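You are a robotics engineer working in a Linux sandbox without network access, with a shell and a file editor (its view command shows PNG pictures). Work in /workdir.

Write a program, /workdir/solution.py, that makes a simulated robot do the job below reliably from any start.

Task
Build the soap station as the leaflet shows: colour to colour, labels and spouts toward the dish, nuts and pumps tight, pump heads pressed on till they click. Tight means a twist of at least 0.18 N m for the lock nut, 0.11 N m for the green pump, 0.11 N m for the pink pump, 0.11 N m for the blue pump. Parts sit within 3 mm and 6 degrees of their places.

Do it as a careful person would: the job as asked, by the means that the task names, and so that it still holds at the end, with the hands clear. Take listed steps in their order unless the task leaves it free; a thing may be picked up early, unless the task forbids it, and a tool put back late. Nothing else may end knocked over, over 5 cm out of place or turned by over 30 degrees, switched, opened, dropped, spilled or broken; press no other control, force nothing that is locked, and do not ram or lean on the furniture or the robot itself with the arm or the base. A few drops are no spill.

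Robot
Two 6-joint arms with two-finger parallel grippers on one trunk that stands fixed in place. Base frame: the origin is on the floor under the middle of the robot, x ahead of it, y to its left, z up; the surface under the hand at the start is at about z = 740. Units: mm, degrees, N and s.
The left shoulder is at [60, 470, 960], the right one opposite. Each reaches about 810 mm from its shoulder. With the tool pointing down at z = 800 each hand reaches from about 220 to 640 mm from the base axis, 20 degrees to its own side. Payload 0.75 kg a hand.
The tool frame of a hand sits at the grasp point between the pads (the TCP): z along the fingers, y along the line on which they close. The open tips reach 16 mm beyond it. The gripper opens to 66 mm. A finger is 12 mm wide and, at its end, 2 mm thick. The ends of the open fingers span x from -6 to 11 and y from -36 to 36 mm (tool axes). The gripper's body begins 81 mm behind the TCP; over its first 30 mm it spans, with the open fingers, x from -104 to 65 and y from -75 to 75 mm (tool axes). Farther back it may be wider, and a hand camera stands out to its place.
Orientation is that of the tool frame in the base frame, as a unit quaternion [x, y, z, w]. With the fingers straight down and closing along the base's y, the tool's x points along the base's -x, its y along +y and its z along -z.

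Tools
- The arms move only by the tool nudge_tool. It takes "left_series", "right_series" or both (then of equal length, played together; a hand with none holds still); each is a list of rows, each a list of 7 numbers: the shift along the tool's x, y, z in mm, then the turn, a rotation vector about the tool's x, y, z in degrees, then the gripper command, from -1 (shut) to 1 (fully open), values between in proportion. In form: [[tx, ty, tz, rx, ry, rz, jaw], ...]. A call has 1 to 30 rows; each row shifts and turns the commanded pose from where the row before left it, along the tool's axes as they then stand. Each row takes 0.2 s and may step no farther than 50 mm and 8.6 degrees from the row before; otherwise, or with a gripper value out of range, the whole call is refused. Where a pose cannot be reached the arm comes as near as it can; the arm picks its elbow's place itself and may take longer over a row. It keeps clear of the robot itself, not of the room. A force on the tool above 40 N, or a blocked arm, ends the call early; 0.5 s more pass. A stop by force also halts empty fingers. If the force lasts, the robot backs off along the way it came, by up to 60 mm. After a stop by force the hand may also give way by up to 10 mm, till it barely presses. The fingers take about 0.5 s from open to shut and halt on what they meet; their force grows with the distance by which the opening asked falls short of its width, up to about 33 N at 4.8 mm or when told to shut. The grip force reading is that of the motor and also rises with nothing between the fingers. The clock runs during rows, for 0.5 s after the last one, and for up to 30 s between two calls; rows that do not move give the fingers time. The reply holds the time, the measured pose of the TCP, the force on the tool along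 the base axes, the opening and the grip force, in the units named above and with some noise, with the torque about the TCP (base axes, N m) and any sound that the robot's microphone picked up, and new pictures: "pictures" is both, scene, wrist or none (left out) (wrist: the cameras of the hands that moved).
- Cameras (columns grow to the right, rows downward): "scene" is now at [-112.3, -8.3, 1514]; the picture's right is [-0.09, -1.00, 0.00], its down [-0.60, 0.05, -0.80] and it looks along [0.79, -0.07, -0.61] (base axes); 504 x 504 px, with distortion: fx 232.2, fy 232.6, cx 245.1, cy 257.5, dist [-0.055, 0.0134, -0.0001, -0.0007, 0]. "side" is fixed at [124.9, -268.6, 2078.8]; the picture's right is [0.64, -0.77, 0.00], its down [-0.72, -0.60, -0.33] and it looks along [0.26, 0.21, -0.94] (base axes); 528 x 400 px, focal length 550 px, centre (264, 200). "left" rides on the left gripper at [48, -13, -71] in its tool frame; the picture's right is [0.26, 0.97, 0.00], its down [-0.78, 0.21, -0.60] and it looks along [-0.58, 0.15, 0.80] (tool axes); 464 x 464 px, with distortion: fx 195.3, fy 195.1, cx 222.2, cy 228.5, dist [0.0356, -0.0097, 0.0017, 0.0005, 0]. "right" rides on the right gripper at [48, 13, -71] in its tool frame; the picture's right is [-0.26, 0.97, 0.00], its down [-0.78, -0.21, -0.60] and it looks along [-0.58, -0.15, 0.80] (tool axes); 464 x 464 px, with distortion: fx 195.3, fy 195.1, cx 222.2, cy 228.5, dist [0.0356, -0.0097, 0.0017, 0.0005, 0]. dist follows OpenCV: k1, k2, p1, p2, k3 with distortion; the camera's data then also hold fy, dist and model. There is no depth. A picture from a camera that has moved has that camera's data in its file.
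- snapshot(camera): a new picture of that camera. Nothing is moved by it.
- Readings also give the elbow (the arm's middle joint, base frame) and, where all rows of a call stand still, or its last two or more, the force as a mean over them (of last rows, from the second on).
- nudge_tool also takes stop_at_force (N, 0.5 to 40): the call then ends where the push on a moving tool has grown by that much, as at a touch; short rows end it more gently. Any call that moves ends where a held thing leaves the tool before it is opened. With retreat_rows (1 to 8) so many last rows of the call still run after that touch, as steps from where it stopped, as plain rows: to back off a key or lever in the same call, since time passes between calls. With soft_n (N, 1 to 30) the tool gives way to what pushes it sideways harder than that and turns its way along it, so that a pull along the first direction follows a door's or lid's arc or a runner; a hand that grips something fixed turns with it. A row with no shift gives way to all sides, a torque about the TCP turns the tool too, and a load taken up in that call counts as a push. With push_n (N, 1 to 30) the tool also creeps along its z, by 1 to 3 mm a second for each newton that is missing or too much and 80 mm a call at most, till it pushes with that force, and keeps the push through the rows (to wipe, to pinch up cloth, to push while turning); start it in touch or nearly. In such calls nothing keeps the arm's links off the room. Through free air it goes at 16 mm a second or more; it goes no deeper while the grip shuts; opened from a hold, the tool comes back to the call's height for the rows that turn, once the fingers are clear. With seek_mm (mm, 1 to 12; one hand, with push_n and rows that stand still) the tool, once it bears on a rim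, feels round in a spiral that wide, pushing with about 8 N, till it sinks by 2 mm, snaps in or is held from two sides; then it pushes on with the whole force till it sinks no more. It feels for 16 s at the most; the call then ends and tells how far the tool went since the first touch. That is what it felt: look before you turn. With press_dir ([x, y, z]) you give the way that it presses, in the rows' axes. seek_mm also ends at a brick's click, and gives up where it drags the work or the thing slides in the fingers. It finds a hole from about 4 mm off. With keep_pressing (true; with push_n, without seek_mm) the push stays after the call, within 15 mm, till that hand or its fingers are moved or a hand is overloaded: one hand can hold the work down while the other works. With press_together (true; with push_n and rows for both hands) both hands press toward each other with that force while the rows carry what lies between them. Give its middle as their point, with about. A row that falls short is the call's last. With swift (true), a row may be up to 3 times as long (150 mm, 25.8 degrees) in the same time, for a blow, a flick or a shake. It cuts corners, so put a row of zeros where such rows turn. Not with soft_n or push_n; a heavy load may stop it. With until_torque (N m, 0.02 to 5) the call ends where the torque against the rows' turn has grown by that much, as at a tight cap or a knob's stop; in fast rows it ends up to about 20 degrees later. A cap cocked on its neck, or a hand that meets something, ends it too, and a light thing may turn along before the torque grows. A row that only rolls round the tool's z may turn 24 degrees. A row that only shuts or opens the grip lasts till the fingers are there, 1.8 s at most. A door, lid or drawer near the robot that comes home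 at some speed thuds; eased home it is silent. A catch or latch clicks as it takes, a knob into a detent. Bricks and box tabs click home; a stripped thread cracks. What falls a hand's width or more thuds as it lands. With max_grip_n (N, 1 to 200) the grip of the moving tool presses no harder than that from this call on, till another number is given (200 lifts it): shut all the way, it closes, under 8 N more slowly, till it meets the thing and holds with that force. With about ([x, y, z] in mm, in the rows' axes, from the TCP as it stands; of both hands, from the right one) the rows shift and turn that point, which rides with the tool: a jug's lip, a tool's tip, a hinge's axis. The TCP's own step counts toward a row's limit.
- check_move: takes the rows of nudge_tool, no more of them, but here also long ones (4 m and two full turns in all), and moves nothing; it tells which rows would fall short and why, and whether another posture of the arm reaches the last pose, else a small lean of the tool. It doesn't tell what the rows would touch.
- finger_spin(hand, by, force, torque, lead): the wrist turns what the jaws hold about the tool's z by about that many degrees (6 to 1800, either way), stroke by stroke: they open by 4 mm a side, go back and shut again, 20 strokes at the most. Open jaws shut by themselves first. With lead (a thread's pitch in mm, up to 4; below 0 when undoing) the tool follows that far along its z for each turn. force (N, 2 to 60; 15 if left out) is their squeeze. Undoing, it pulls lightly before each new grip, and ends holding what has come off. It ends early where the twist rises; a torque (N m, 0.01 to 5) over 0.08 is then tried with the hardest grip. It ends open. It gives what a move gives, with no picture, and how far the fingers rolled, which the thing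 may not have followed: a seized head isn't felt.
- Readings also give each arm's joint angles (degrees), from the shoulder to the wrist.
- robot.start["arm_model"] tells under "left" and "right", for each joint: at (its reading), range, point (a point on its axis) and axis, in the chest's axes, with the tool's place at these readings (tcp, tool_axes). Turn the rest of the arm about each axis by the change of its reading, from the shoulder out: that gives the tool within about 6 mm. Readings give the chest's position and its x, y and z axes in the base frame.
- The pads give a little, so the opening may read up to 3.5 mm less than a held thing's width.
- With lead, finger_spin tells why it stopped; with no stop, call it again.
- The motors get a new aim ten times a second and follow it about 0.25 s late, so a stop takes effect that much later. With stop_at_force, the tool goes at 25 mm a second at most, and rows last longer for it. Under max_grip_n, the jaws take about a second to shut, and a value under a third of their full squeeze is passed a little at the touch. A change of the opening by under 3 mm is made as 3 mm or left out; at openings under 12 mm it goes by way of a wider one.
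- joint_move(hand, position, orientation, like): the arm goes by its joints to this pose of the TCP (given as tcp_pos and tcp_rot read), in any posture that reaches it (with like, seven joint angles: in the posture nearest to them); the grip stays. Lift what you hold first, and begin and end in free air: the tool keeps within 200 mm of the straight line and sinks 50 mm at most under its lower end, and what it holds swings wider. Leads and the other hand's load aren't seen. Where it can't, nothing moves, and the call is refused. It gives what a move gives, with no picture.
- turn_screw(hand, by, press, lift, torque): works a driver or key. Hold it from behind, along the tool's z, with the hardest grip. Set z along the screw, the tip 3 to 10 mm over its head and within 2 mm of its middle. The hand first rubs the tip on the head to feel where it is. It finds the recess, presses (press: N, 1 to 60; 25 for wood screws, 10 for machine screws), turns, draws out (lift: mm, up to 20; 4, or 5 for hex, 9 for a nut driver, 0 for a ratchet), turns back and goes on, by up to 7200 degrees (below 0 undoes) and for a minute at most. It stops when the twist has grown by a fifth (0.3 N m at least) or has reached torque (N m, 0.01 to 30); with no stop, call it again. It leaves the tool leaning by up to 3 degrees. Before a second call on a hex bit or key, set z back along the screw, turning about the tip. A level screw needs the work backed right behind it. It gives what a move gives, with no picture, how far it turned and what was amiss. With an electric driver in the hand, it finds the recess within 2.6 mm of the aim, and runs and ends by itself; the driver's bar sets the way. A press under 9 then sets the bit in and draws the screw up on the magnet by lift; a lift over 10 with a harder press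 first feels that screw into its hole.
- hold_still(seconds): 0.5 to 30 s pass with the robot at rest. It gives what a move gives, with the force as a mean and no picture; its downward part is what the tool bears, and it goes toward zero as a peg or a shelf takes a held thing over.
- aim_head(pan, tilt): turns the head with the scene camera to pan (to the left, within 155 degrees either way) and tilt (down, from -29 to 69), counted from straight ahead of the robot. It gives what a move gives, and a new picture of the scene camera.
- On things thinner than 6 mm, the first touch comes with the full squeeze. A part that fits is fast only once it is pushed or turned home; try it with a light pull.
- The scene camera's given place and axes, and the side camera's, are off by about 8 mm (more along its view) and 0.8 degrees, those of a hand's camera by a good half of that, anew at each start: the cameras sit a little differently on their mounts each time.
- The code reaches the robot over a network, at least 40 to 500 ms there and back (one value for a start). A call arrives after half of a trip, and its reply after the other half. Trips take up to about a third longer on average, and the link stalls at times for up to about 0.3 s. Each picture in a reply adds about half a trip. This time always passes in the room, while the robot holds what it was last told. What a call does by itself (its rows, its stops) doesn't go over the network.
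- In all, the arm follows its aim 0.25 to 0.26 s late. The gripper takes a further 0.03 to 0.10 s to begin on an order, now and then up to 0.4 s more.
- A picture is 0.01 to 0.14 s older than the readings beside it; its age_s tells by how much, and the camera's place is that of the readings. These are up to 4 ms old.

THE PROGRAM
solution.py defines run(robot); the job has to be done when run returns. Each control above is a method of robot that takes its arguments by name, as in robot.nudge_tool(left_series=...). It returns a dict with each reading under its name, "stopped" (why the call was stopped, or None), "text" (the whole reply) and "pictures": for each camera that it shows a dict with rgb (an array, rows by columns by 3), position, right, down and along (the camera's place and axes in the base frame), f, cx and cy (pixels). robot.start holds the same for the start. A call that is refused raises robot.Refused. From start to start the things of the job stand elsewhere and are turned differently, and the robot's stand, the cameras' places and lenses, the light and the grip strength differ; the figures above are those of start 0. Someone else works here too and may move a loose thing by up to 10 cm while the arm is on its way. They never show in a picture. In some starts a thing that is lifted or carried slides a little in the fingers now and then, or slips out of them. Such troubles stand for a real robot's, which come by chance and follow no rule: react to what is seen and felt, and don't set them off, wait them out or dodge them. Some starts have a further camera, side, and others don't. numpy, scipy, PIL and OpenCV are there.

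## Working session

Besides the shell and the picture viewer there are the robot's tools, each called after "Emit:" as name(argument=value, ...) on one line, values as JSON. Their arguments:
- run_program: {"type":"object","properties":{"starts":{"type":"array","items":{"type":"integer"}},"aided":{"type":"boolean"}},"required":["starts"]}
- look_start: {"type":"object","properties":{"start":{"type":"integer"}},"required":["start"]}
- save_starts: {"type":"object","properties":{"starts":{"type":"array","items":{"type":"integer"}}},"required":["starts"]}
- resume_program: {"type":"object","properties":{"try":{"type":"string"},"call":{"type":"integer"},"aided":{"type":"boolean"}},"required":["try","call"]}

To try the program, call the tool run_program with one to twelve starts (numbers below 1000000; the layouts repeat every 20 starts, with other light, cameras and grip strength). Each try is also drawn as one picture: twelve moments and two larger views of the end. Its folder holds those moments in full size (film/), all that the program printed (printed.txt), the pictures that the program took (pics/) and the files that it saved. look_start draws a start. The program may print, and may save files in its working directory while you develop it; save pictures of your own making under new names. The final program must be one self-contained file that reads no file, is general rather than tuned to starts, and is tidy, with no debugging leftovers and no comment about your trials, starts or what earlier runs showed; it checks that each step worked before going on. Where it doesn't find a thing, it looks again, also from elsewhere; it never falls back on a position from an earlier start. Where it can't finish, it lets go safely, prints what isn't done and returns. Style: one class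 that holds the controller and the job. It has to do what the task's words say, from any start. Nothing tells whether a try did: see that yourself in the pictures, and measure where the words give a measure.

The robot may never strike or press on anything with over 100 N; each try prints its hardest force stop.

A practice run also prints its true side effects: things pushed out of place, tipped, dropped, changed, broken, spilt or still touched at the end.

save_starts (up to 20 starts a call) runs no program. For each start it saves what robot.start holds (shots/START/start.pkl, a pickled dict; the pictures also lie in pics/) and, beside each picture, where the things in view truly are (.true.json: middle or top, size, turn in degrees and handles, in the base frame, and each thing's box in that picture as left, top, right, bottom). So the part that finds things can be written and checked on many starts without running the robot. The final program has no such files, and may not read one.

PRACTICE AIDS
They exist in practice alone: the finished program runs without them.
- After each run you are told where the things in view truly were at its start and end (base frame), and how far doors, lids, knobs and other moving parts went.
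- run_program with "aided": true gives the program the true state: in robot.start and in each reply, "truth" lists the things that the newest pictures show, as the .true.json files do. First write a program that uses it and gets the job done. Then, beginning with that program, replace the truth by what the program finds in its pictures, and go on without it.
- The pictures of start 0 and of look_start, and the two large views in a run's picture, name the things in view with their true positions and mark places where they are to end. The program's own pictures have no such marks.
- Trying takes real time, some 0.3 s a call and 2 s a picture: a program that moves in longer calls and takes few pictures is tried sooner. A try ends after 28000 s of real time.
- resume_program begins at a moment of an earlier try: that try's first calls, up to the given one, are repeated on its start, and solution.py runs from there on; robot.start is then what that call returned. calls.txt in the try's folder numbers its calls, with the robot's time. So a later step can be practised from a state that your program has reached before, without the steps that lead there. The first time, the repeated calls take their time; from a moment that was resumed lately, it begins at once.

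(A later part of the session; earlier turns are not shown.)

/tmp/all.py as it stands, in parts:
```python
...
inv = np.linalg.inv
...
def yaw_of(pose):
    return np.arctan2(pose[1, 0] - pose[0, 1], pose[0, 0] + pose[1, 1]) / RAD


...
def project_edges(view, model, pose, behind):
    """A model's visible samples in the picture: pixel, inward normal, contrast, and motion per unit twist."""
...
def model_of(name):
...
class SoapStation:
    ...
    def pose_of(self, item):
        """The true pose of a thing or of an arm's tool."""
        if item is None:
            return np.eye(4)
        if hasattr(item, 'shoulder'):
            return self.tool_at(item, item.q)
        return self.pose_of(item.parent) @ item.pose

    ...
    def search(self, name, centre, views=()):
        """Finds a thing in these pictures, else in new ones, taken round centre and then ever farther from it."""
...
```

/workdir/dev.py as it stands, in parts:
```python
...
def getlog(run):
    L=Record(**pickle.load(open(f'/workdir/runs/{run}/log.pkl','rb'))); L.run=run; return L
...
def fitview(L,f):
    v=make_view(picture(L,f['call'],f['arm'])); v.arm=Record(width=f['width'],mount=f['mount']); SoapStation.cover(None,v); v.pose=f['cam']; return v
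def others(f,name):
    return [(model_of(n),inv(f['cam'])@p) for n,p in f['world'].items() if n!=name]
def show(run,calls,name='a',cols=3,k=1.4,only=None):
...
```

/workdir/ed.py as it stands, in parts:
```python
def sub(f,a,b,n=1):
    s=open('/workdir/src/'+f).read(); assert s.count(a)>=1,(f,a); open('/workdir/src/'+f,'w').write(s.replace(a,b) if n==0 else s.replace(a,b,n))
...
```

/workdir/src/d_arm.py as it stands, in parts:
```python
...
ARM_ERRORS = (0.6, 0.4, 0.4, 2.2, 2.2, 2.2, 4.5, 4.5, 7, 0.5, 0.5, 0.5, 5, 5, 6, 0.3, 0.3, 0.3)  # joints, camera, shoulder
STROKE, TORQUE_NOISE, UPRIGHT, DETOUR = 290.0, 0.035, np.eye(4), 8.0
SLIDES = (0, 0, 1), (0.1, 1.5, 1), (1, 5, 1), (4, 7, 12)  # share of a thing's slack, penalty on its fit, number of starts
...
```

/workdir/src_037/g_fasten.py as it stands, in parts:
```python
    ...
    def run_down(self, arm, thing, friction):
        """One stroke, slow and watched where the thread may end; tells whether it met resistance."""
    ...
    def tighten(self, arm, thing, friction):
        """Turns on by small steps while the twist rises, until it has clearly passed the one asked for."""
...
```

```bash
cd /workdir && sed -n 60,166p src/g_fasten.py
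```

```text
            if thing.twist < 0.5 * kind.twist and arm.width > 15:
                met = self.run_down(arm, thing, np.mean(frictions))
                if met:
                    self.tighten(arm, thing, np.mean(frictions))
            if load:
                self.relax(arm)
            self.set_jaws(arm, width + 13)
            self.loosen(thing.slot, (0, 0, 1.5, 0, 0, 0))
            thing.pose[2, 3] = thing.seat[2, 3] + kind.rest * max(1 - thing.turned / kind.travel, 0) * (thing.twist < 0.5 * kind.twist)
            if self.tight(thing):
                self.watch(self.slide(arm, shift(z=40) @ self.pose_of(arm), 12, look=True), *watch)
                return
            if self.pose_of(arm)[2, 3] < goal(1)[2, 3]:
                self.slide(arm, shift(z=goal(3)[2, 3] - self.pose_of(arm)[2, 3]) @ self.pose_of(arm), 6)
            back = self.roll(arm, -STROKE / 2 - arm.q[5], look=True)
            frictions.append(back.torque)
            self.watch(back.view, stand)
            if abs(wrap(yaw_of(self.pose_of(stand)) - yaw)) > 4:
                push = min(push + 5, 10)
        raise Trouble(f'the {thing.name} does not get tight')

    def run_down(self, arm, thing, friction):
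        """One stroke, slow and watched where the thread may end; tells whether it met resistance."""
        stand = self.things['stand']
        yaw = yaw_of(self.pose_of(stand))
        while arm.q[5] < STROKE / 2 - 30:
            free, left, before = 0.8 * thing.kind.travel - thing.turned, STROKE / 2 - arm.q[5], arm.q[5]
            if free > 60:
                turned = self.roll(arm, min(free, left), 24, until_torque=0.07)
            else:
                turned = self.roll(arm, min(75, left), 10, look=True, until_torque=0.07)
                if not self.see(turned.view, stand).good or abs(wrap(yaw_of(self.pose_of(stand)) - yaw)) > 4:
                    turned.stopped = True
            thing.turned += arm.q[5] - before
            if turned.stopped or turned.torque > friction + 0.12:
                return True
        return False

    def tighten(self, arm, thing, friction):
        """Turns on by small steps while the twist rises, until it has clearly passed the one asked for."""
        twists = []
        while len(twists) < 12 and thing.twist <= thing.kind.twist + 0.04 and arm.q[5] < JOINT_HIGH[5] and arm.width > 15:
            twists.append(self.roll(arm, 2.5).torque - friction)
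            surely = max(sum(twists[-count:]) / count - 2 * TORQUE_NOISE / np.sqrt(count) for count in (1, 2, 3))
            thing.twist = max(thing.twist, surely if surely > 0.06 else 0)
            if len(twists) >= 5 and surely < 0.02:
                break
        note('twist', thing.name, thing.twist)

    @staticmethod
    def tight(thing):
        return thing.twist > thing.kind.twist + 0.02

    def level(self, arm, height):
        """Brings the tool to within a little of a height."""
        for _ in range(3):
            excess = self.pose_of(arm)[2, 3] - height
            if -1.5 < excess < 2.5:
                break
            self.lower(arm, excess - 0.5)

    def bear_down(self, arm, thing, clicks):
        """Pushes down ever harder until more than so many clicks have been heard."""
        aim = arm.aim
        for force in range(4, 33, 4):
            if self.clicks > clicks or self.reply['stopped']:
                break
            self.play(arm, [aim + self.strain(arm, arm.q, -share * Z) for share in (force - 2, force)], may_stop=True)
            note('press', force, place(inv(self.pose_of(self.things['stand'])), place(self.pose_of(arm), TIP * Z)), self.reply[arm.name + '_force'])
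        self.relax(arm)
        thing.clicked = self.clicks > clicks

    def press(self, thing, again):
        """Presses a head onto its pump with the shut fingers, until it clicks or, if pressed again, is found to be home."""
        stand = self.things['stand']
        watch = stand, self.things['bar'], thing

        def top():
            return place(self.pose_of(thing), thing.model.corners[:, 2].max() * Z)

        arm, tool = self.access(top(), 'press')
        arm.jaw = -1.0
        self.watch(self.travel(arm, shift(*top() + 30 * Z) @ tool, look=True), *watch)
        self.steer(arm, lambda: shift(*top() + 5 * Z) @ tool, watch, tolerance=1.0)
        clicks = self.clicks
        self.lower(arm, place(self.pose_of(arm), TIP * Z)[2] - top()[2], 3, 2)
        self.bear_down(arm, thing, clicks)
        rise = place(self.pose_of(arm), TIP * Z)[2] - place(self.pose_of(stand) @ thing.seat, thing.model.corners)[:, 2].max()
        thing.clicked |= again and rise < 0.5 * thing.kind.rest
        if thing.clicked:
            thing.pose[2, 3] = thing.seat[2, 3]
        self.watch(self.slide(arm, shift(z=30) @ self.pose_of(arm), 8, look=True), *watch)
        if not thing.clicked:
            raise Trouble(f'the {thing.name} does not click')

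    def align(self, thing):
        """Turns a head on its pump so that its spout points to the dish."""
        stand = self.things['stand']
        way = self.plan(thing, self.pose_of(thing), [self.pose_of(stand) @ thing.seat], self.arms)
        if way.cost == np.inf:
            raise Trouble(f'the {thing.name} cannot be gripped')
        self.make_room(way.arm)
        self.grasp(way.arm, thing, way.grip)
        axis, back = shift(*self.pose_of(thing)[:3, 3]), turn(Z, -yaw_of(thing.pose))
        self.slide(way.arm, axis @ back @ inv(axis) @ self.pose_of(way.arm), 4)
        self.watch(self.release(way.arm, thing, stand, thing.pose @ back, thing.kind.play), stand, thing)
        note('aligned', self.off_seat(thing))
```

```bash
cd /workdir && python tr.py 040_start250 235 470 | grep -v "fit " | cut -c1-230 | head -60; cat > t45.py <<'E'
from dev import *
show('040_start250',[243,262,280,292,345,420],cols=3,k=1.0)
E
python t45.py
```

```text
235 down [-0.2 -1.4 9.1 0.4 0 0.1]
237 left [0.1 -0.3 8.2 0 0 0]
237 ===== put nut 2
247 stroke 0 left left [0.1 0 7.7] [0.5 0.1 -0.1 0.3 0.5 0.1] 23.3 144:0.21 -144:-0.0
256 stroke 1 left left [0.1 0 7.3] [-0.8 -0.1 1.2 -0.1 -0.2 0] 23.6 144:0.19 -144:-0.1
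263 stroke 2 left left [0.1 0 6.5] [0.6 0.1 1.1 -0.1 0.4 0.4] 23.6 144:0.16 -144:-0.0
271 stroke 3 left left [0.1 0 5.6] [1 0.1 -0.5 -0.3 -0.2 -0.5] 23.1 144:0.19 -144:-0.1
279 stroke 4 left left [0.1 0 4.8] [-0.7 0.3 -1.9 -0.1 0.5 0.2] 23.8 144:0.25 146:0.24 149:0.21 151:0.24 154:0.17 157:0.17 159:0.17 161:0.26 164:0.22 166:0.21 169:0.27
290 twist nut 1 0.09 -143:-0.1
296 stroke 5 left left [-0.1 0 3.8] [0.2 0.2 -1.9 -0.1 0.2 0] 23.1 -142:0.13 -140:0.17 -137:0.13 -135:0.13 -132:0.12
301 twist nut 1 0.09 -144:-0.0
309 stroke 6 left left [-0.4 0.1 3.4] [1.4 -0.5 -0.8 0.4 -0.3 0.1] 23.8 -142:0.14 -140:0.25 -138:0.23 -136:0.26 -132:0.15 -130:0.17 -128:0.18
316 twist nut 1 0.09 -144:-0.1
320 stroke 7 left left [-0.4 0.1 2.9] [0.6 0 -1.7 0.1 -0.4 0] 23.1 -143:0.22 -141:0.24 -138:0.25 -136:0.22 -133:0.24 -131:0.20 -128:0.23 -126:0.27 -123:0.22 -121:0.20 -118:0.16 -116:0.20
332 twist nut 1 0.09 -143:-0.0
339 stroke 8 left left [-0.4 0.2 3.6] [-0.8 0.7 -1.2 -0.3 0 -0.2] 23.3 -142:0.13 -140:0.24 -137:0.13 -135:0.20 -132:0.11
344 twist nut 1 0.09 -143:-0.1
349 stroke 9 left left [-0.4 0.2 3.5] [0.5 0.5 -0.9 -0.1 0 0.3] 23.8 -143:0.21 -140:0.17 -138:0.18 -135:0.13 -132:0.15
354 twist nut 1 0.09 -144:-0.0
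363 stroke 10 left left [-0.4 0.1 3.5] [-0.1 0.3 -1.8 -0.4 -0.4 0] 23.5 -142:0.24 -140:0.22 -138:0.21 -135:0.23 -133:0.20 -130:0.20 -128:0.20 -125:0.22 -122:0.23 -120:0.24 -117:0.21 -115:0.21
375 twist nut 1 0.09 -144:-0.1
379 stroke 11 left left [-0.3 0.1 3.2] [0 0.1 -2.2 -0.2 -0.3 -0.3] 23.5 -143:0.14 -140:0.18 -138:0.18 -135:0.11 -133:0.17
384 twist nut 1 0.09 -144:-0.1
389 stroke 12 left left [-0.3 0.1 3.1] [-2.2 0.4 1.2 -0.3 -0.5 -0.2] 23.5 -143:0.19 -140:0.15 -137:0.10 -135:0.13 -132:0.11
394 twist nut 1 0.09 -143:-0.1
401 stroke 13 left left [-0.3 0.1 3.3] [1.4 -0.1 -2.2 0.1 -0.3 0.2] 23.8 -143:0.12 -140:0.20 -138:0.23 -136:0.17 -133:0.16 -131:0.26 -128:0.24 -126:0.18 -123:0.22 -121:0.22 -118:0.22 -115:0.23
413 twist nut 1 0.09 -144:-0.1
415 TROUBLE the nut 1 does not get tight
425 confirm nut 1 share 0.72 [-0.4 0.1 2.4 0.1 0.6 -2] share 0.72 [-0.4 0.2 2.5 0.2 -0.3 -1.5]
425 ===== screw nut 1
435 stroke 0 left left [-0.3 0 3] [1.4 -0.5 -2.6 -0.2 0.7 0.1] 23.8 -145:-0.0
443 stroke 1 left left [-0.2 0 2.7] [-0.3 0 -1.7 0.3 0 0] 23.8 -144:0.10
447 stroke 2 left left [-0.2 0 2.9] [0.4 0.1 -2.6 0.3 0.1 -0.1] 23.8 -145:-0.0
452 stroke 3 left left [-0.2 0 2.6] [0.2 0 0.2 -0.1 -0.1 -0.1] 23.8 -145:-0.1
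461 stroke 4 left left [-0.2 0 3.1] [-1.7 0.3 -0.9 0.4 -0.4 -0.2] 23.8 -145:0.15
469 stroke 5 left left [-0.1 -0.1 3.2] [-0.4 0.1 -1.6 -0.5 -0.3 0.5] 23.8
```

View /workdir/v/a.png

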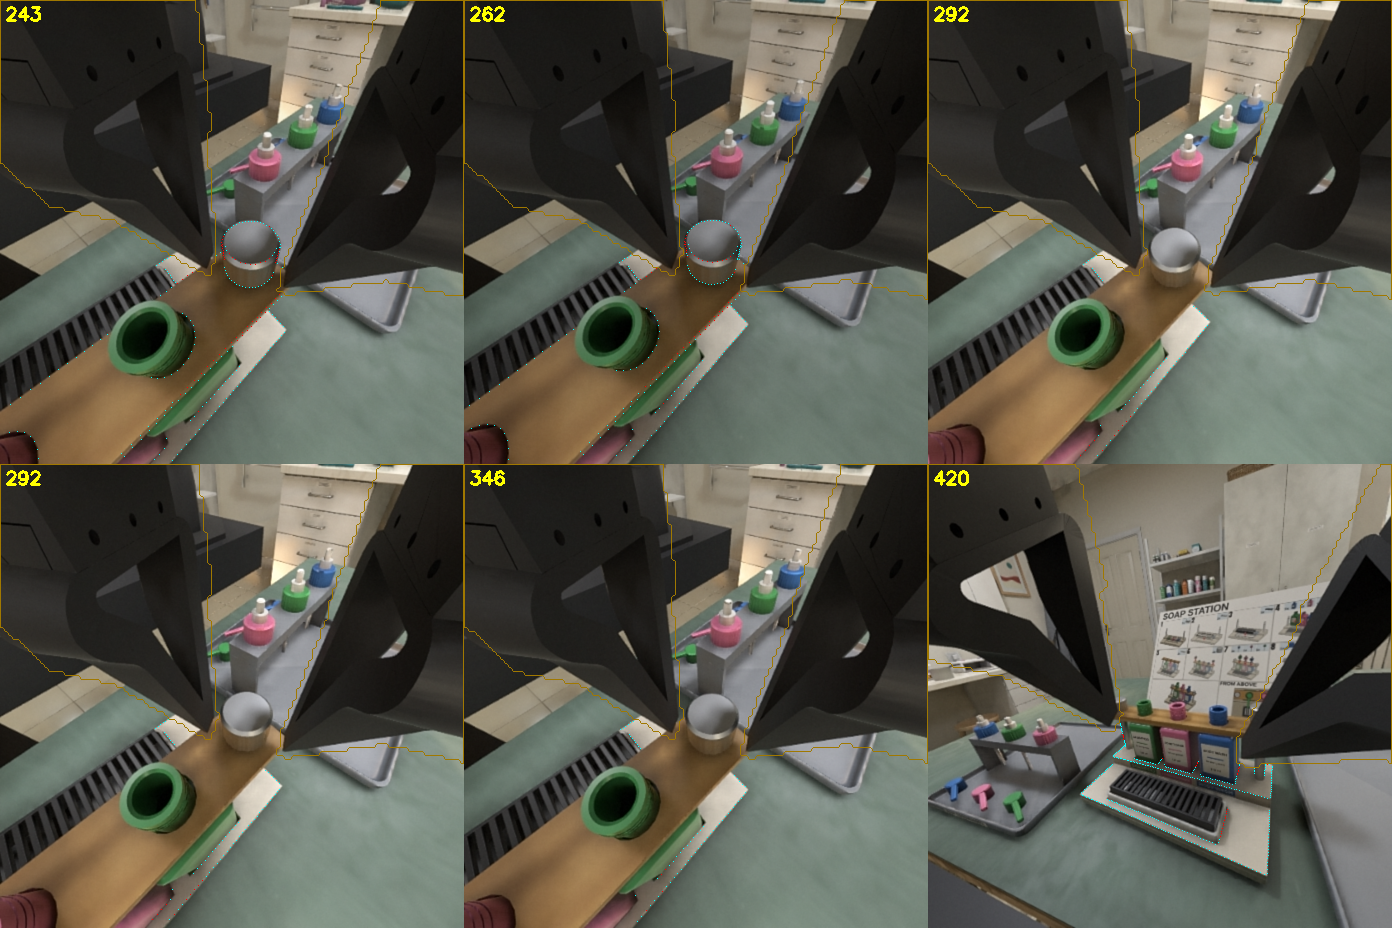

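```bash
cd /workdir && cat > t47.py <<'E'
import sys,glob,re,numpy as np
rows=[]
for d in sorted(sum((glob.glob('runs/'+p+'*') for p in sys.argv[1:]),[])):
    fw,bk,steps,last,arm=[],[],[],None,''
    for l in open(d+'/trace.txt'):
        w=l.split()
        if len(w)<3: continue
        if w[2]=='stroke': arm=w[4]; last=-145
        if w[2]=='roll':
            q,t=float(w[3]),float(w[5])
            if q-last<-20: bk.append(-t)
            elif q-last>20: fw.append(t); steps=[]
            else: steps.append(t)
            last=q
        if w[2]=='twist': tw=float(w[-1])
        if w[2]=='=====' and w[3]=='screw':
            if len(fw)>1 and steps: rows.append((d[-3:],w[4],arm,np.median(fw[:-1]),np.mean(bk) if bk else np.nan,steps[-4:],tw,len(fw),len(bk)))
            fw,bk,steps=[],[],[]
nut=[r for r in rows if r[1]=='nut']; pump=[r for r in rows if r[1]!='nut']
for r in nut: print(r[0],r[2][0],'fw %.2f bk %.2f'%r[3:5],np.round(r[5],2),'net %.2f  over fw %.2f'%(r[6],max(r[5])-r[3]))
for n,R in (('nut',nut),('pump',pump)):
    a=np.array([(r[3],r[4],r[6],max(r[5])-r[3]) for r in R]); print(n,len(R),np.nanmean(a,0).round(3),np.nanstd(a,0).round(3),np.nanmin(a,0).round(2),np.nanmax(a,0).round(2))
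E
python t47.py 037 040
```

```text
221 r fw 0.14 bk 0.12 [0.26 0.38 0.38 0.5 ] net 0.31  over fw 0.36
221 l fw 0.17 bk 0.12 [0.16 0.3  0.18 0.11] net 0.11  over fw 0.13
222 r fw 0.17 bk 0.11 [0.42] net 0.24  over fw 0.25
224 l fw 0.13 bk 0.08 [0.18 0.3  0.32 0.39] net 0.24  over fw 0.26
224 l fw 0.13 bk 0.09 [0.44] net 0.28  over fw 0.31
226 l fw 0.16 bk 0.11 [0.32 0.38 0.35 0.39] net 0.22  over fw 0.23
226 l fw 0.16 bk 0.11 [0.09 0.27 0.36 0.42] net 0.24  over fw 0.26
231 l fw 0.14 bk 0.11 [0.18 0.24 0.34 0.52] net 0.34  over fw 0.38
231 l fw 0.17 bk 0.13 [0.28 0.26 0.3  0.42] net 0.22  over fw 0.25
234 r fw 0.15 bk 0.09 [0.37 0.44] net 0.27  over fw 0.29
234 l fw 0.15 bk 0.11 [0.44] net 0.26  over fw 0.29
236 l fw 0.18 bk 0.11 [0.37 0.46] net 0.28  over fw 0.29
236 l fw 0.14 bk 0.11 [0.48] net 0.30  over fw 0.35
238 r fw 0.12 bk 0.08 [0.3  0.33 0.33 0.42] net 0.27  over fw 0.30
238 l fw 0.17 bk 0.11 [0.47] net 0.29  over fw 0.31
239 r fw 0.17 bk 0.13 [0.4 0.5] net 0.30  over fw 0.33
239 l fw 0.13 bk 0.10 [0.27 0.33 0.35 0.44] net 0.27  over fw 0.31
243 r fw 0.14 bk 0.12 [0.46] net 0.27  over fw 0.32
243 l fw 0.16 bk 0.13 [0.43] net 0.23  over fw 0.26
245 r fw 0.16 bk 0.11 [0.56] net 0.38  over fw 0.40
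245 l fw 0.17 bk 0.09 [0.16 0.05 0.31 0.4 ] net 0.24  over fw 0.23
247 r fw 0.15 bk 0.11 [0.38 0.38] net 0.22  over fw 0.23
247 l fw 0.18 bk 0.12 [0.35 0.37 0.4  0.51] net 0.33  over fw 0.34
249 r fw 0.18 bk 0.13 [0.51] net 0.31  over fw 0.33
249 l fw 0.14 bk 0.07 [0.21 0.29 0.33 0.39] net 0.24  over fw 0.24
250 l fw 0.20 bk 0.12 [0.22 0.23 0.22 0.24] net 0.09  over fw 0.04
252 r fw 0.12 bk 0.07 [0.38] net 0.24  over fw 0.26
252 l fw 0.14 bk 0.10 [0.32 0.39] net 0.22  over fw 0.26
253 l fw 0.14 bk 0.10 [0.15 0.23 0.35 0.44] net 0.26  over fw 0.30
253 r fw 0.15 bk 0.13 [0.26 0.33 0.4  0.44] net 0.25  over fw 0.29
255 r fw 0.14 bk 0.09 [ 0.21  0.38  0.2  -0.05] net 0.21  over fw 0.23
255 l fw 0.15 bk 0.10 [0.41] net 0.24  over fw 0.26
257 r fw 0.17 bk 0.11 [0.34 0.54] net 0.36  over fw 0.37
257 l fw 0.12 bk 0.08 [0.18 0.3  0.4 ] net 0.25  over fw 0.28
nut 34 [0.153 0.106 0.258 0.28 ] [0.019 0.017 0.057 0.066] [0.12 0.07 0.09 0.04] [0.2  0.13 0.38 0.4 ]
pump 51 [0.139 0.1   0.267 0.299] [0.025 0.023 0.089 0.097] [0.08 0.04 0.15 0.18] [0.2  0.15 0.53 0.56]
```

```bash
cd /workdir && cat > e1.py <<'E'
from ed import *
sub('g_fasten.py',"""            yaw = yaw_of(self.pose_of(stand))
            if met:
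                self.tighten(arm, thing, np.mean(frictions))
""","""            yaw, thing.twist = yaw_of(self.pose_of(stand)), 0.0
            if met:
                self.tighten(arm, thing, np.mean(frictions))
""")
sub('g_fasten.py',"met = self.run_down(arm, thing, np.mean(frictions))","met = self.run_down(arm, thing, frictions)")
sub('g_fasten.py','''    def run_down(self, arm, thing, friction):
        """One stroke, slow and watched where the thread may end; tells whether it met resistance."""''','''    def run_down(self, arm, thing, frictions):
        """One stroke, slow and watched where the thread may end; tells whether it met more than the wrist's frictions."""''')
sub('g_fasten.py',"""            if turned.stopped or turned.torque > friction + 0.12:
                return True
""","""            if turned.stopped or turned.torque > np.mean(frictions) + 0.12:
                return True
            frictions.append(turned.torque - THREAD_DRAG)
""")
sub('d_arm.py',"STROKE, TORQUE_NOISE, UPRIGHT, DETOUR = 290.0, 0.035, np.eye(4), 8.0","STROKE, TORQUE_NOISE, THREAD_DRAG, UPRIGHT, DETOUR = 290.0, 0.035, 0.04, np.eye(4), 8.0")
E
python e1.py; grep -l crack runs/*/trace.txt | head; python tr.py 040_start249 0 1150 s | grep -v "fit " | grep -v "locate .*tray" | cut -c1-150 | sed -n '12,75p'
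```

```text
237 TROUBLE the green bottle has moved
247 locate green bottle share 0.73 n 323 [468.5 211.4 744.8 0.1 0.1 -89.3] 0
247 plan green bottle 0.5 left -10
274 plan pink bottle 0.5 left 0
300 plan blue bottle 0.5 left 0
325 confirm green bottle share 0.69 [0.2 0 0.6 0.2 -0.1 2.4] share 0.68 [-0.1 0.2 0.6 0.5 0.1 1.6]
325 confirm pink bottle share 0.83 [-0.2 -0.3 0.6 -0.2 0.1 -1.7] share 0.84 [0 -0.4 0.7 -0.3 -0.1 -1.6]
325 confirm blue bottle share 0.81 [0.6 1.7 0.8 0.5 0 -1.4] share 0.82 [0.2 1.7 0.9 0.5 0.1 -0.3]
325 plan bar 2.1 right 10
364 confirm bar share 0.85 [1 0.3 0.8 0 0 -0.3] share 0.85 [1 0.3 0.9 0.2 0 -0.3]
364 plan nut 1 0.8 right 10
388 plan nut 2 2.4 right 40
493 twist nut 1 0.31
574 twist nut 2 0.24
579 confirm nut 1 share 0.71 [-0.3 0.2 1.4 0 0.3 0.8] share 0.70 [-0.9 0.3 1.5 -0.2 1 0.4]
579 confirm nut 2 share 0.72 [-0.1 -0.4 1.1 0.1 -0.2 -0.5] share 0.71 [0 -0.1 1.1 0.4 -1.1 -0.4]
579 plan green pump 1 left 10
636 STOPPED nudge_tool stopped in row 8 (left hand): the torque grew by the amount asked; the commanded pose is now the measured one
638 twist green pump 0.29
640 plan pink pump 0.8 left 0
698 twist pink pump 0.37
700 plan blue pump 0.8 left 0
753 STOPPED nudge_tool stopped in row 8 (left hand): the torque grew by the amount asked; the commanded pose is now the measured one
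755 twist blue pump 0.36
760 confirm green pump share 0.87 [0 0.5 0 0.3 0.3 -0.1] share 0.87 [-0.3 0.3 0 -0.1 1.2 0.8]
760 confirm pink pump share 0.86 [0.3 0.5 0.4 0.1 0.1 0.1] share 0.86 [0.1 0.1 0.3 -0.7 0.7 2.4]
760 confirm blue pump share 0.83 [0.3 0.3 0 0.3 0.5 -0.1] share 0.84 [0.3 0.1 0 0.1 0.6 1.4]
775 locate green head share 0.71 n 162 [337.6 227.7 743.9 -0.2 0.1 -19.9] 0
775 drag right 10 43.7 [-58.8 35.3] 13 [335.6 45.6 739.8 -0.1 -0.1 80] [380.5 19.6 740 0 0 75] [380.5 19.6 740 0 0 75]
797 plan green head 2.9 left -10
841 locate pink head share 0.81 n 219 [341.5 257.4 744.4 -0.2 0 -34.4] 0
841 plan pink head 1.3 left -10
878 TROUBLE the stand is not where it was
888 confirm pink head share 0.03 [0.1 -0.6 5.3 -0.1 -0.2 -2.4] share 0.20 [-7.7 6.2 -3.9 3.3 -0.4 6.2]
893 confirm pink head share 0.04 [0.2 -0.7 4.2 0.7 -0.1 -0.1] share 0.15 [19.6 -20.4 -1 1.6 -2.6 -0.2]
893 locate pink head share 0.07 n 13 [425.1 43 743.7 0 0 166.6] 0
893 locate pink head share 0.09 n 30 [428.4 72.2 751.2 0 0 170.6] 8
893 locate pink head share 0.09 n 33 [284.9 -27.6 757.9 0 0 -5.1] 14
893 locate pink head share 0.08 n 30 [285.6 -18.4 765 0 0 -4.2] 21
893 locate pink head share 0.03 n 10 [304.3 91 771.8 0 0 167.6] 28
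898 locate pink head share 0.04 n 5 [270.9 -94.3 743.8 0 0 167.3] 0
898 locate pink head share 0.00 n 0 [280.4 -99.2 752 0 0 -177.5] 8
898 locate pink head share 0.07 n 8 [310.4 -105.1 757.4 0 0 -172.4] 14
898 locate pink head share 0.22 n 32 [365.1 67.6 764.6 0 0 -6.7] 21
898 locate pink head share 0.15 n 18 [320.5 -85.2 770.4 0 0 -96.7] 28
903 locate pink head share 0.22 n 73 [328.9 334.4 743.8 0 0 -17.8] 0
903 locate pink head share 0.01 n 1 [258.1 -87.2 752 0 0 152.1] 8
903 locate pink head share 0.18 n 12 [286.3 -73.3 772 0 0 175.5] 28
909 locate pink head share 0.18 n 50 [417.8 -21.6 745.1 0 0 -9.7] 0
909 locate pink head share 0.33 n 26 [466.1 138.2 753.4 -0.1 0 -98.5] 8
909 locate pink head share 0.20 n 23 [461.5 128.8 757.5 0 0 -97.5] 14
909 locate pink head share 0.18 n 25 [450.5 115.4 771.4 0 0 -97.5] 28
915 locate pink head share 0.10 n 26 [237 -112 744.9 0 0 177] 0
915 locate pink head share 0.12 n 55 [233 132.9 752.5 0 0 -179.9] 8
915 locate pink head share 0.17 n 9 [490.7 36.8 758.2 0 0 72.2] 14
915 locate pink head share 0.36 n 19 [491.6 29.4 766 0 0 81.4] 21
915 locate pink head share 0.33 n 56 [301.4 4.6 771.1 0 0.1 172.1] 28
920 locate pink head share 0.13 n 18 [419.4 -3.9 742.9 0 0 -9.6] 0
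920 locate pink head share 0.00 n 0 [302.4 -105.2 758 0 0 162.2] 14
920 locate pink head share 0.00 n 0 [302.4 -105.2 765 0 0 162.3] 21
920 locate pink head share 0.27 n 9 [308.6 -73.5 772.9 0 0 -7.1] 28
925 locate pink head share 0.25 n 37 [329.3 336.7 744.1 0 0 -17.5] 0
925 locate pink head share 0.44 n 24 [465.3 -50.8 751.5 0 0 -100.9] 8
925 locate pink head share 0.39 n 22 [465.9 -44.2 758.3 0 0 -99.2] 14
```

```bash
cd /workdir && python tr.py 040_start249 758 890 | cut -c1-150 | head -70; cat > t45.py <<'E'
from dev import *
show('040_start249',[761,783,796,812,850,858,868,877,880],cols=3,k=1.0)
E
python t45.py
```

```text
760 confirm green pump share 0.87 [0 0.5 0 0.3 0.3 -0.1] share 0.87 [-0.3 0.3 0 -0.1 1.2 0.8]
760 confirm pink pump share 0.86 [0.3 0.5 0.4 0.1 0.1 0.1] share 0.86 [0.1 0.1 0.3 -0.7 0.7 2.4]
760 confirm blue pump share 0.83 [0.3 0.3 0 0.3 0.5 -0.1] share 0.84 [0.3 0.1 0 0.1 0.6 1.4]
760 ===== screw blue pump
760 stuck green head
760 ===== put green head
760 shove? 0 15 26.3 [0.7 0 -0.7]
760 shove? 20 24 26.1 [0.7 -0.1 -0.7]
760 shove? 280 12 23.6 [0 0 -1]
775 locate bottle tray share 0.84 n 774 [444.2 270.4 739.2 0.1 0.1 -7] 0
775 locate parts tray share 0.39 n 9 [433.6 -241.5 738.7 -0.1 0.2 3.8] 0
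775 locate green head share 0.71 n 162 [337.6 227.7 743.9 -0.2 0.1 -19.9] 0
775 ===== put green head
775 drag right 10 43.7 [-58.8 35.3] 13 [335.6 45.6 739.8 -0.1 -0.1 80] [380.5 19.6 740 0 0 75] [380.5 19.6 740 0 0 75]
786 gripped stand 43 of 43.7 [1.1 0.9 1.2 0 0.4 0.2]
787 hauled 3.5 [-1.6 -3.4 0.7 -2.1 0.6 1.4] 75 43 [-3, 13.8, 0.2]
788 hauled 3.1 [-1.8 6 -0.5 -0.8 0.7 1.5] 72 43.2 [-17.9, -17, 6.5]
789 hauled 3.7 [-1.6 5.9 -0.5 -0.8 0.7 1.5] 72 43.2 [-13.2, -5.9, 8.3]
790 hauled 4.4 [-1.3 4.9 -0.3 -1.1 0.7 1.4] 72 43.2 [-17.5, -11.7, 6.8]
791 hauled 4.9 [-0.1 2.4 0.4 -1.6 0.6 1.6] 72 43.4 [-19.6, -12.2, 7.3]
797 dragged [372.1 23 739.8 0 0 80.9]
797 plan green head 2.9 left -10
807 gripped green head 21.4 of 22.8 [0.2 0.5 0.4 -0.1 -0.1 0.1]
810 fit green head SLID share 0.58 n 46 off 1.2 [-0.3 -0.2 -0.4 2.6 0.2 -1.5]
812 fit green pump BAD share 0.57 n 13 off 0.5 [-0.1 -0.1 0 0 0 0]
812 hover [-0.1 -0.2 13.8 1.3 0.5 -0.1] >9.6 >8.6 >7.6 >6.8
817 down [-0.4 0.3 6.6 0.1 0 0.4]
818 press 4 [-57.4 36.3 146] [3.2, -2.7, 3.5]
819 press 8 [-57.4 37 145.2] [7.3, -9.7, 9.5]
820 press 12 [-57.2 37.3 144.8] [-2.1, 11.5, 6.5]
821 press 16 [-56.9 37.2 144.3] [2.8, 0.1, 12]
822 press 20 [-57 37 143.8] [8.2, -9.7, 18.2]
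823 press 24 [-56.7 37.1 143.1] [5.1, -0.6, 18.4]
824 press 28 [-56.5 37.1 142.7] [0, 9.1, 19.7]
825 nudge_tool {'heard': 'snap'}
825 press 32 [-56.3 37.2 138.8] [7, -3.1, 22.7]
828 left [-0.6 -0.1 -0.8 -0.1 -0.2 4]
828 ===== put green head
828 shove? 80 60 11.6 [0 0 -1]
828 shove? 100 12 3.3 [0 0 -1]
828 shove? 260 60 -9 [0 0 -1]
828 shove? 280 54 -8.7 [0 0 -1]
829 fit pink head SLID share 0.89 n 38 off 3.2 [13.8 11.6 0 0 0 0.4]
831 fit pink head BAD share 0.76 n 8 off 0.5 [-0.2 0.2 -0.1 0 0 0]
841 locate bottle tray share 0.79 n 637 [439.8 242.1 738.3 0 0.8 -5.2] 0
841 locate parts tray share 0.60 n 16 [443.1 -280.6 739.4 -0.1 0.1 -0.8] 0
841 locate pink head share 0.81 n 219 [341.5 257.4 744.4 -0.2 0 -34.4] 0
841 ===== put pink head
841 plan pink head 1.3 left -10
851 gripped pink head 21.6 of 22.8 [-0.2 -0.5 0.6 -0.3 -0.3 0.3]
853 fit stand SLID share 0.68 n 78 off 1 [0.4 -1.8 0.2 0 0 3.7]
853 fit pink pump BAD share 0.03 n 0 off 0.1 [0.1 -0.2 0 0 0 0]
855 fit pink pump BAD share 0.09 n 2 off 0.4 [0.4 -0.6 0 0 0 0]
857 fit pink pump BAD share 0.03 n 1 off 0.9 [-0.8 1.4 0 -0.1 -0.1 0]
859 hover [0.3 0.1 14.1 0 0.1 -0.1] >9.5 >5.7
862 down [0.8 -1.2 5 -0.1 -0.2 -0.1]
863 press 4 [2.4 34.3 143.6] [3.8, -6, 0.6]
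864 press 8 [4.1 34.3 138.1] [5.1, -9.4, 0.9]
865 press 12 [5.7 34.4 137.4] [2.9, -3.4, 2.7]
866 press 16 [7.6 34.2 131.3] [-5.8, 8.8, -0.3]
867 press 20 [7.5 33.4 128.6] [-2.6, 2.7, 1.1]
868 press 24 [8.7 32.8 125] [1.5, -2.4, 5.6]
869 press 28 [8.6 32.6 124.2] [4.9, -7.8, 10.9]
870 press 32 [10 32.3 121.3] [-2.4, 1.2, 9.5]
873 fit stand SLID share 0.58 n 104 off 2.8 [-8.2 10.8 0.6 0 0.2 -2.6]
873 fit pink head BAD share 0.47 n 15 off 4.1 [-5.6 -0.4 2.2 -0.1 -1.6 0]
873 left [0.2 -0.5 5.5 0 0 0]
873 ===== put pink head
874 fit stand SLID share 0.53 n 108 off 2.5 [10.7 2.1 0.7 -0.5 -0.2 -0.7]
874 fit pink head BAD share 0.01 n 1 off 0.3 [0.5 0.1 -0.4 0 0.1 0]
```

View /workdir/v/a.png

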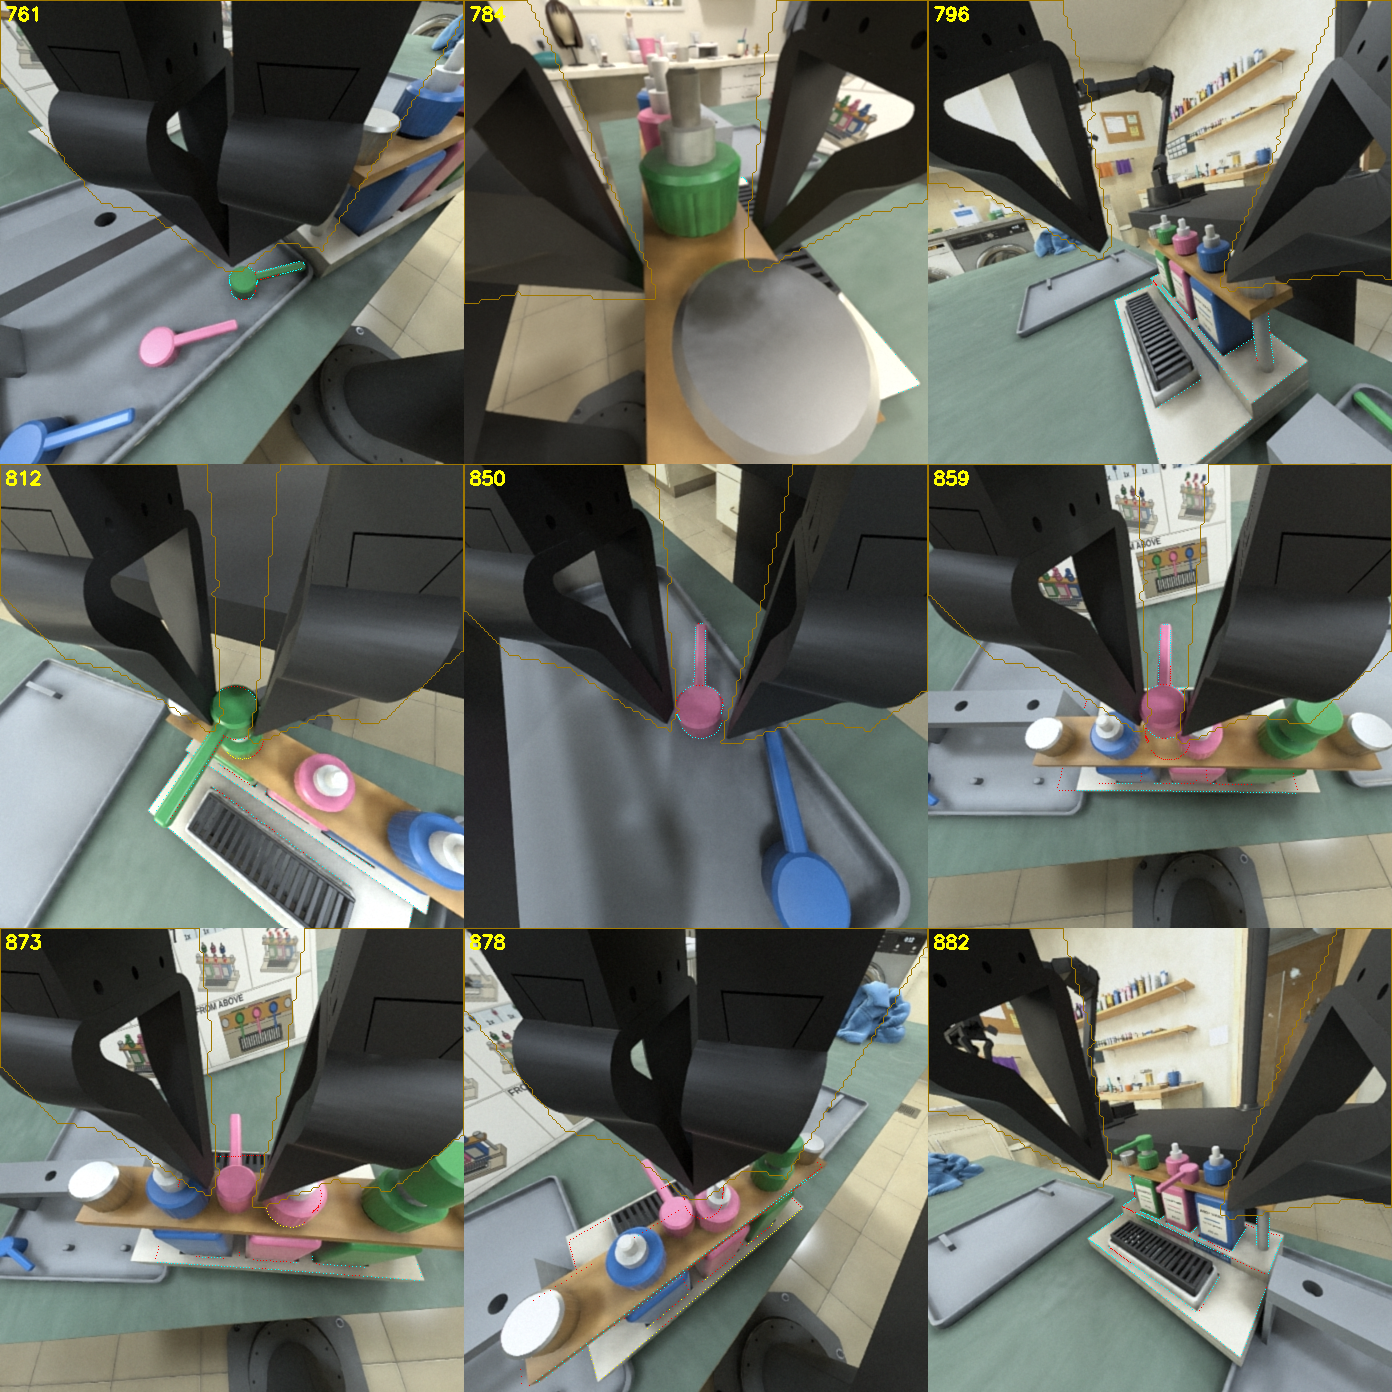

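```bash
cd /workdir && cat > t48.py <<'E'
import sys,glob,re,numpy as np,collections
S=collections.defaultdict(list)
for d in sorted(sum((glob.glob('runs/'+p+'*') for p in sys.argv[1:]),[])):
    cur=None; seq=collections.defaultdict(list)
    for l in open(d+'/trace.txt'):
        w=l.split()
        if len(w)<3: continue
        if w[2]=='plan': cur=' '.join(w[3:5]) if w[3] in('green','pink','blue') else w[3]; seq.clear(); c0=w[0]
        m=re.search(r'fit (\w+(?: \w+)?) (ok|BAD|SLID|FAR).*share ([\d.]+) n (\d+)',l)
        if m and cur: seq[m[1]].append((float(m[3]),int(m[4])))
        if w[2]=='hover' and cur:
            host={'head':cur.split()[0]+' pump','pump':cur.split()[0]+' bottle','grid':'dish','nut':'bar'}.get(cur.split()[-1])
            if host: S[cur.split()[-1]].append((max([s for s,n in seq[host]] or [-1]),max([n for s,n in seq[host]] or [0]),len(seq[host]),d[-3:],c0))
            cur=None
for k,v in S.items(): print(k,len(v),sorted(v)[:9])
E
python t48.py 037 040; grep -n "def merit" -B1 -A6 src/b_vision.py; grep -n "shown" src/b_vision.py
```

```text
grid 19 [(-1, 0, 0, '224', '133'), (-1, 0, 0, '226', '122'), (-1, 0, 0, '228', '178'), (-1, 0, 0, '245', '92'), (-1, 0, 0, '250', '59'), (-1, 0, 0, '252', '135'), (0.79, 22, 3, '253', '152'), (0.83, 16, 1, '236', '98'), (0.88, 22, 1, '243', '160')]
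nut 37 [(-1, 0, 0, '221', '251'), (-1, 0, 0, '221', '272'), (-1, 0, 0, '222', '255'), (-1, 0, 0, '222', '276'), (-1, 0, 0, '224', '259'), (-1, 0, 0, '224', '276'), (-1, 0, 0, '226', '273'), (-1, 0, 0, '226', '295'), (-1, 0, 0, '228', '437')]
pump 51 [(0.71, 55, 6, '253', '487'), (0.73, 47, 6, '224', '517'), (0.74, 49, 6, '236', '449'), (0.76, 50, 6, '224', '462'), (0.76, 50, 7, '236', '507'), (0.79, 71, 7, '253', '544'), (0.81, 55, 6, '224', '570'), (0.87, 43, 6, '255', '487'), (0.87, 44, 4, '252', '582')]
head 50 [(-1, 0, 0, '234', '689'), (0.09, 2, 3, '249', '841'), (0.33, 10, 2, '247', '711'), (0.51, 12, 4, '221', '720'), (0.58, 14, 2, '249', '797'), (0.59, 19, 2, '257', '740'), (0.61, 20, 4, '226', '702'), (0.67, 23, 2, '238', '716'), (0.68, 20, 4, '255', '665')]
282-
283:def merit(fit):
284-    return 25 * fit.share * min(fit.count / 40, 1) - fit.off ** 2 / 2
285-
286-
287-def best_fit(view, model, pose, cov, behind, starts):
288-    """The best of so many fits, each begun with a search: from the expected pose, then from others that cov allows."""
289-    steps = np.random.default_rng(0).standard_normal((starts - 1, 6)) @ np.linalg.cholesky(0.8 * cov + 1e-9 * np.eye(6)).T
265:            return Record(pose=expected, cov=cov, info=np.zeros((6, 6)), pull=np.zeros(6), share=0.0, count=0, shown=0, off=0.0)
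278:                  share=np.average(found, 0, seen.weight), count=(found * seen.weight).sum(), shown=seen.weight.sum(),
```

```bash
cd /workdir && cat > t48.py <<'E'
from dev import *
import sys,glob,re,collections
# consecutive pictures in which a thing that sits on the stand is in view but not found
for d in sorted(sum((glob.glob('runs/'+p+'*') for p in sys.argv[1:]),[])):
    run=d[5:]; L=getlog(run); runs=collections.Counter(); out=[]
    for f in L.fits:
        n=f['name']
        if n in('fingers','stand') or run.endswith('249') and f['call']>880: continue
        W=f['world']; rel=inv(W['stand'])@W[n]
        if abs(rel[0,3])>115 or abs(rel[1,3])>60: runs[n]=0; continue
        if f['share']<0.17:
            v=fitview(L,f); s=project_edges(v,model_of(n),f['pose'],others(f,n))
            sh=0 if s is None else s.weight.sum()
            if sh>=14:
                runs[n]+=1; out.append('%d %s %.2f/%d%s'%(f['call'],n,f['share'],sh,'*'*(runs[n]-1)))
        else: runs[n]=0
    print(run[-3:],out[:8],len(out))
E
python t48.py 037 040
```

```text
221 ['480 bar 0.02/58', '480 nut 2 0.09/83'] 2
222 ['450 bar 0.06/89', '450 nut 2 0.11/82'] 2
224 ['713 blue pump 0.10/20', '716 blue pump 0.11/19'] 2
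226 [] 0
228 ['209 dish 0.00/25'] 1
231 [] 0
234 [] 0
236 [] 0
238 [] 0
239 [] 0
240 [] 0
243 [] 0
245 [] 0
247 [] 0
249 ['853 pink pump 0.03/27', '855 pink pump 0.09/24*', '857 pink pump 0.03/38**', '859 pink pump 0.00/35***', '874 pink head 0.01/102', '876 pink head 0.02/30*', '878 pink head 0.02/30**'] 7
250 [] 0
252 [] 0
253 [] 0
255 [] 0
257 [] 0
```

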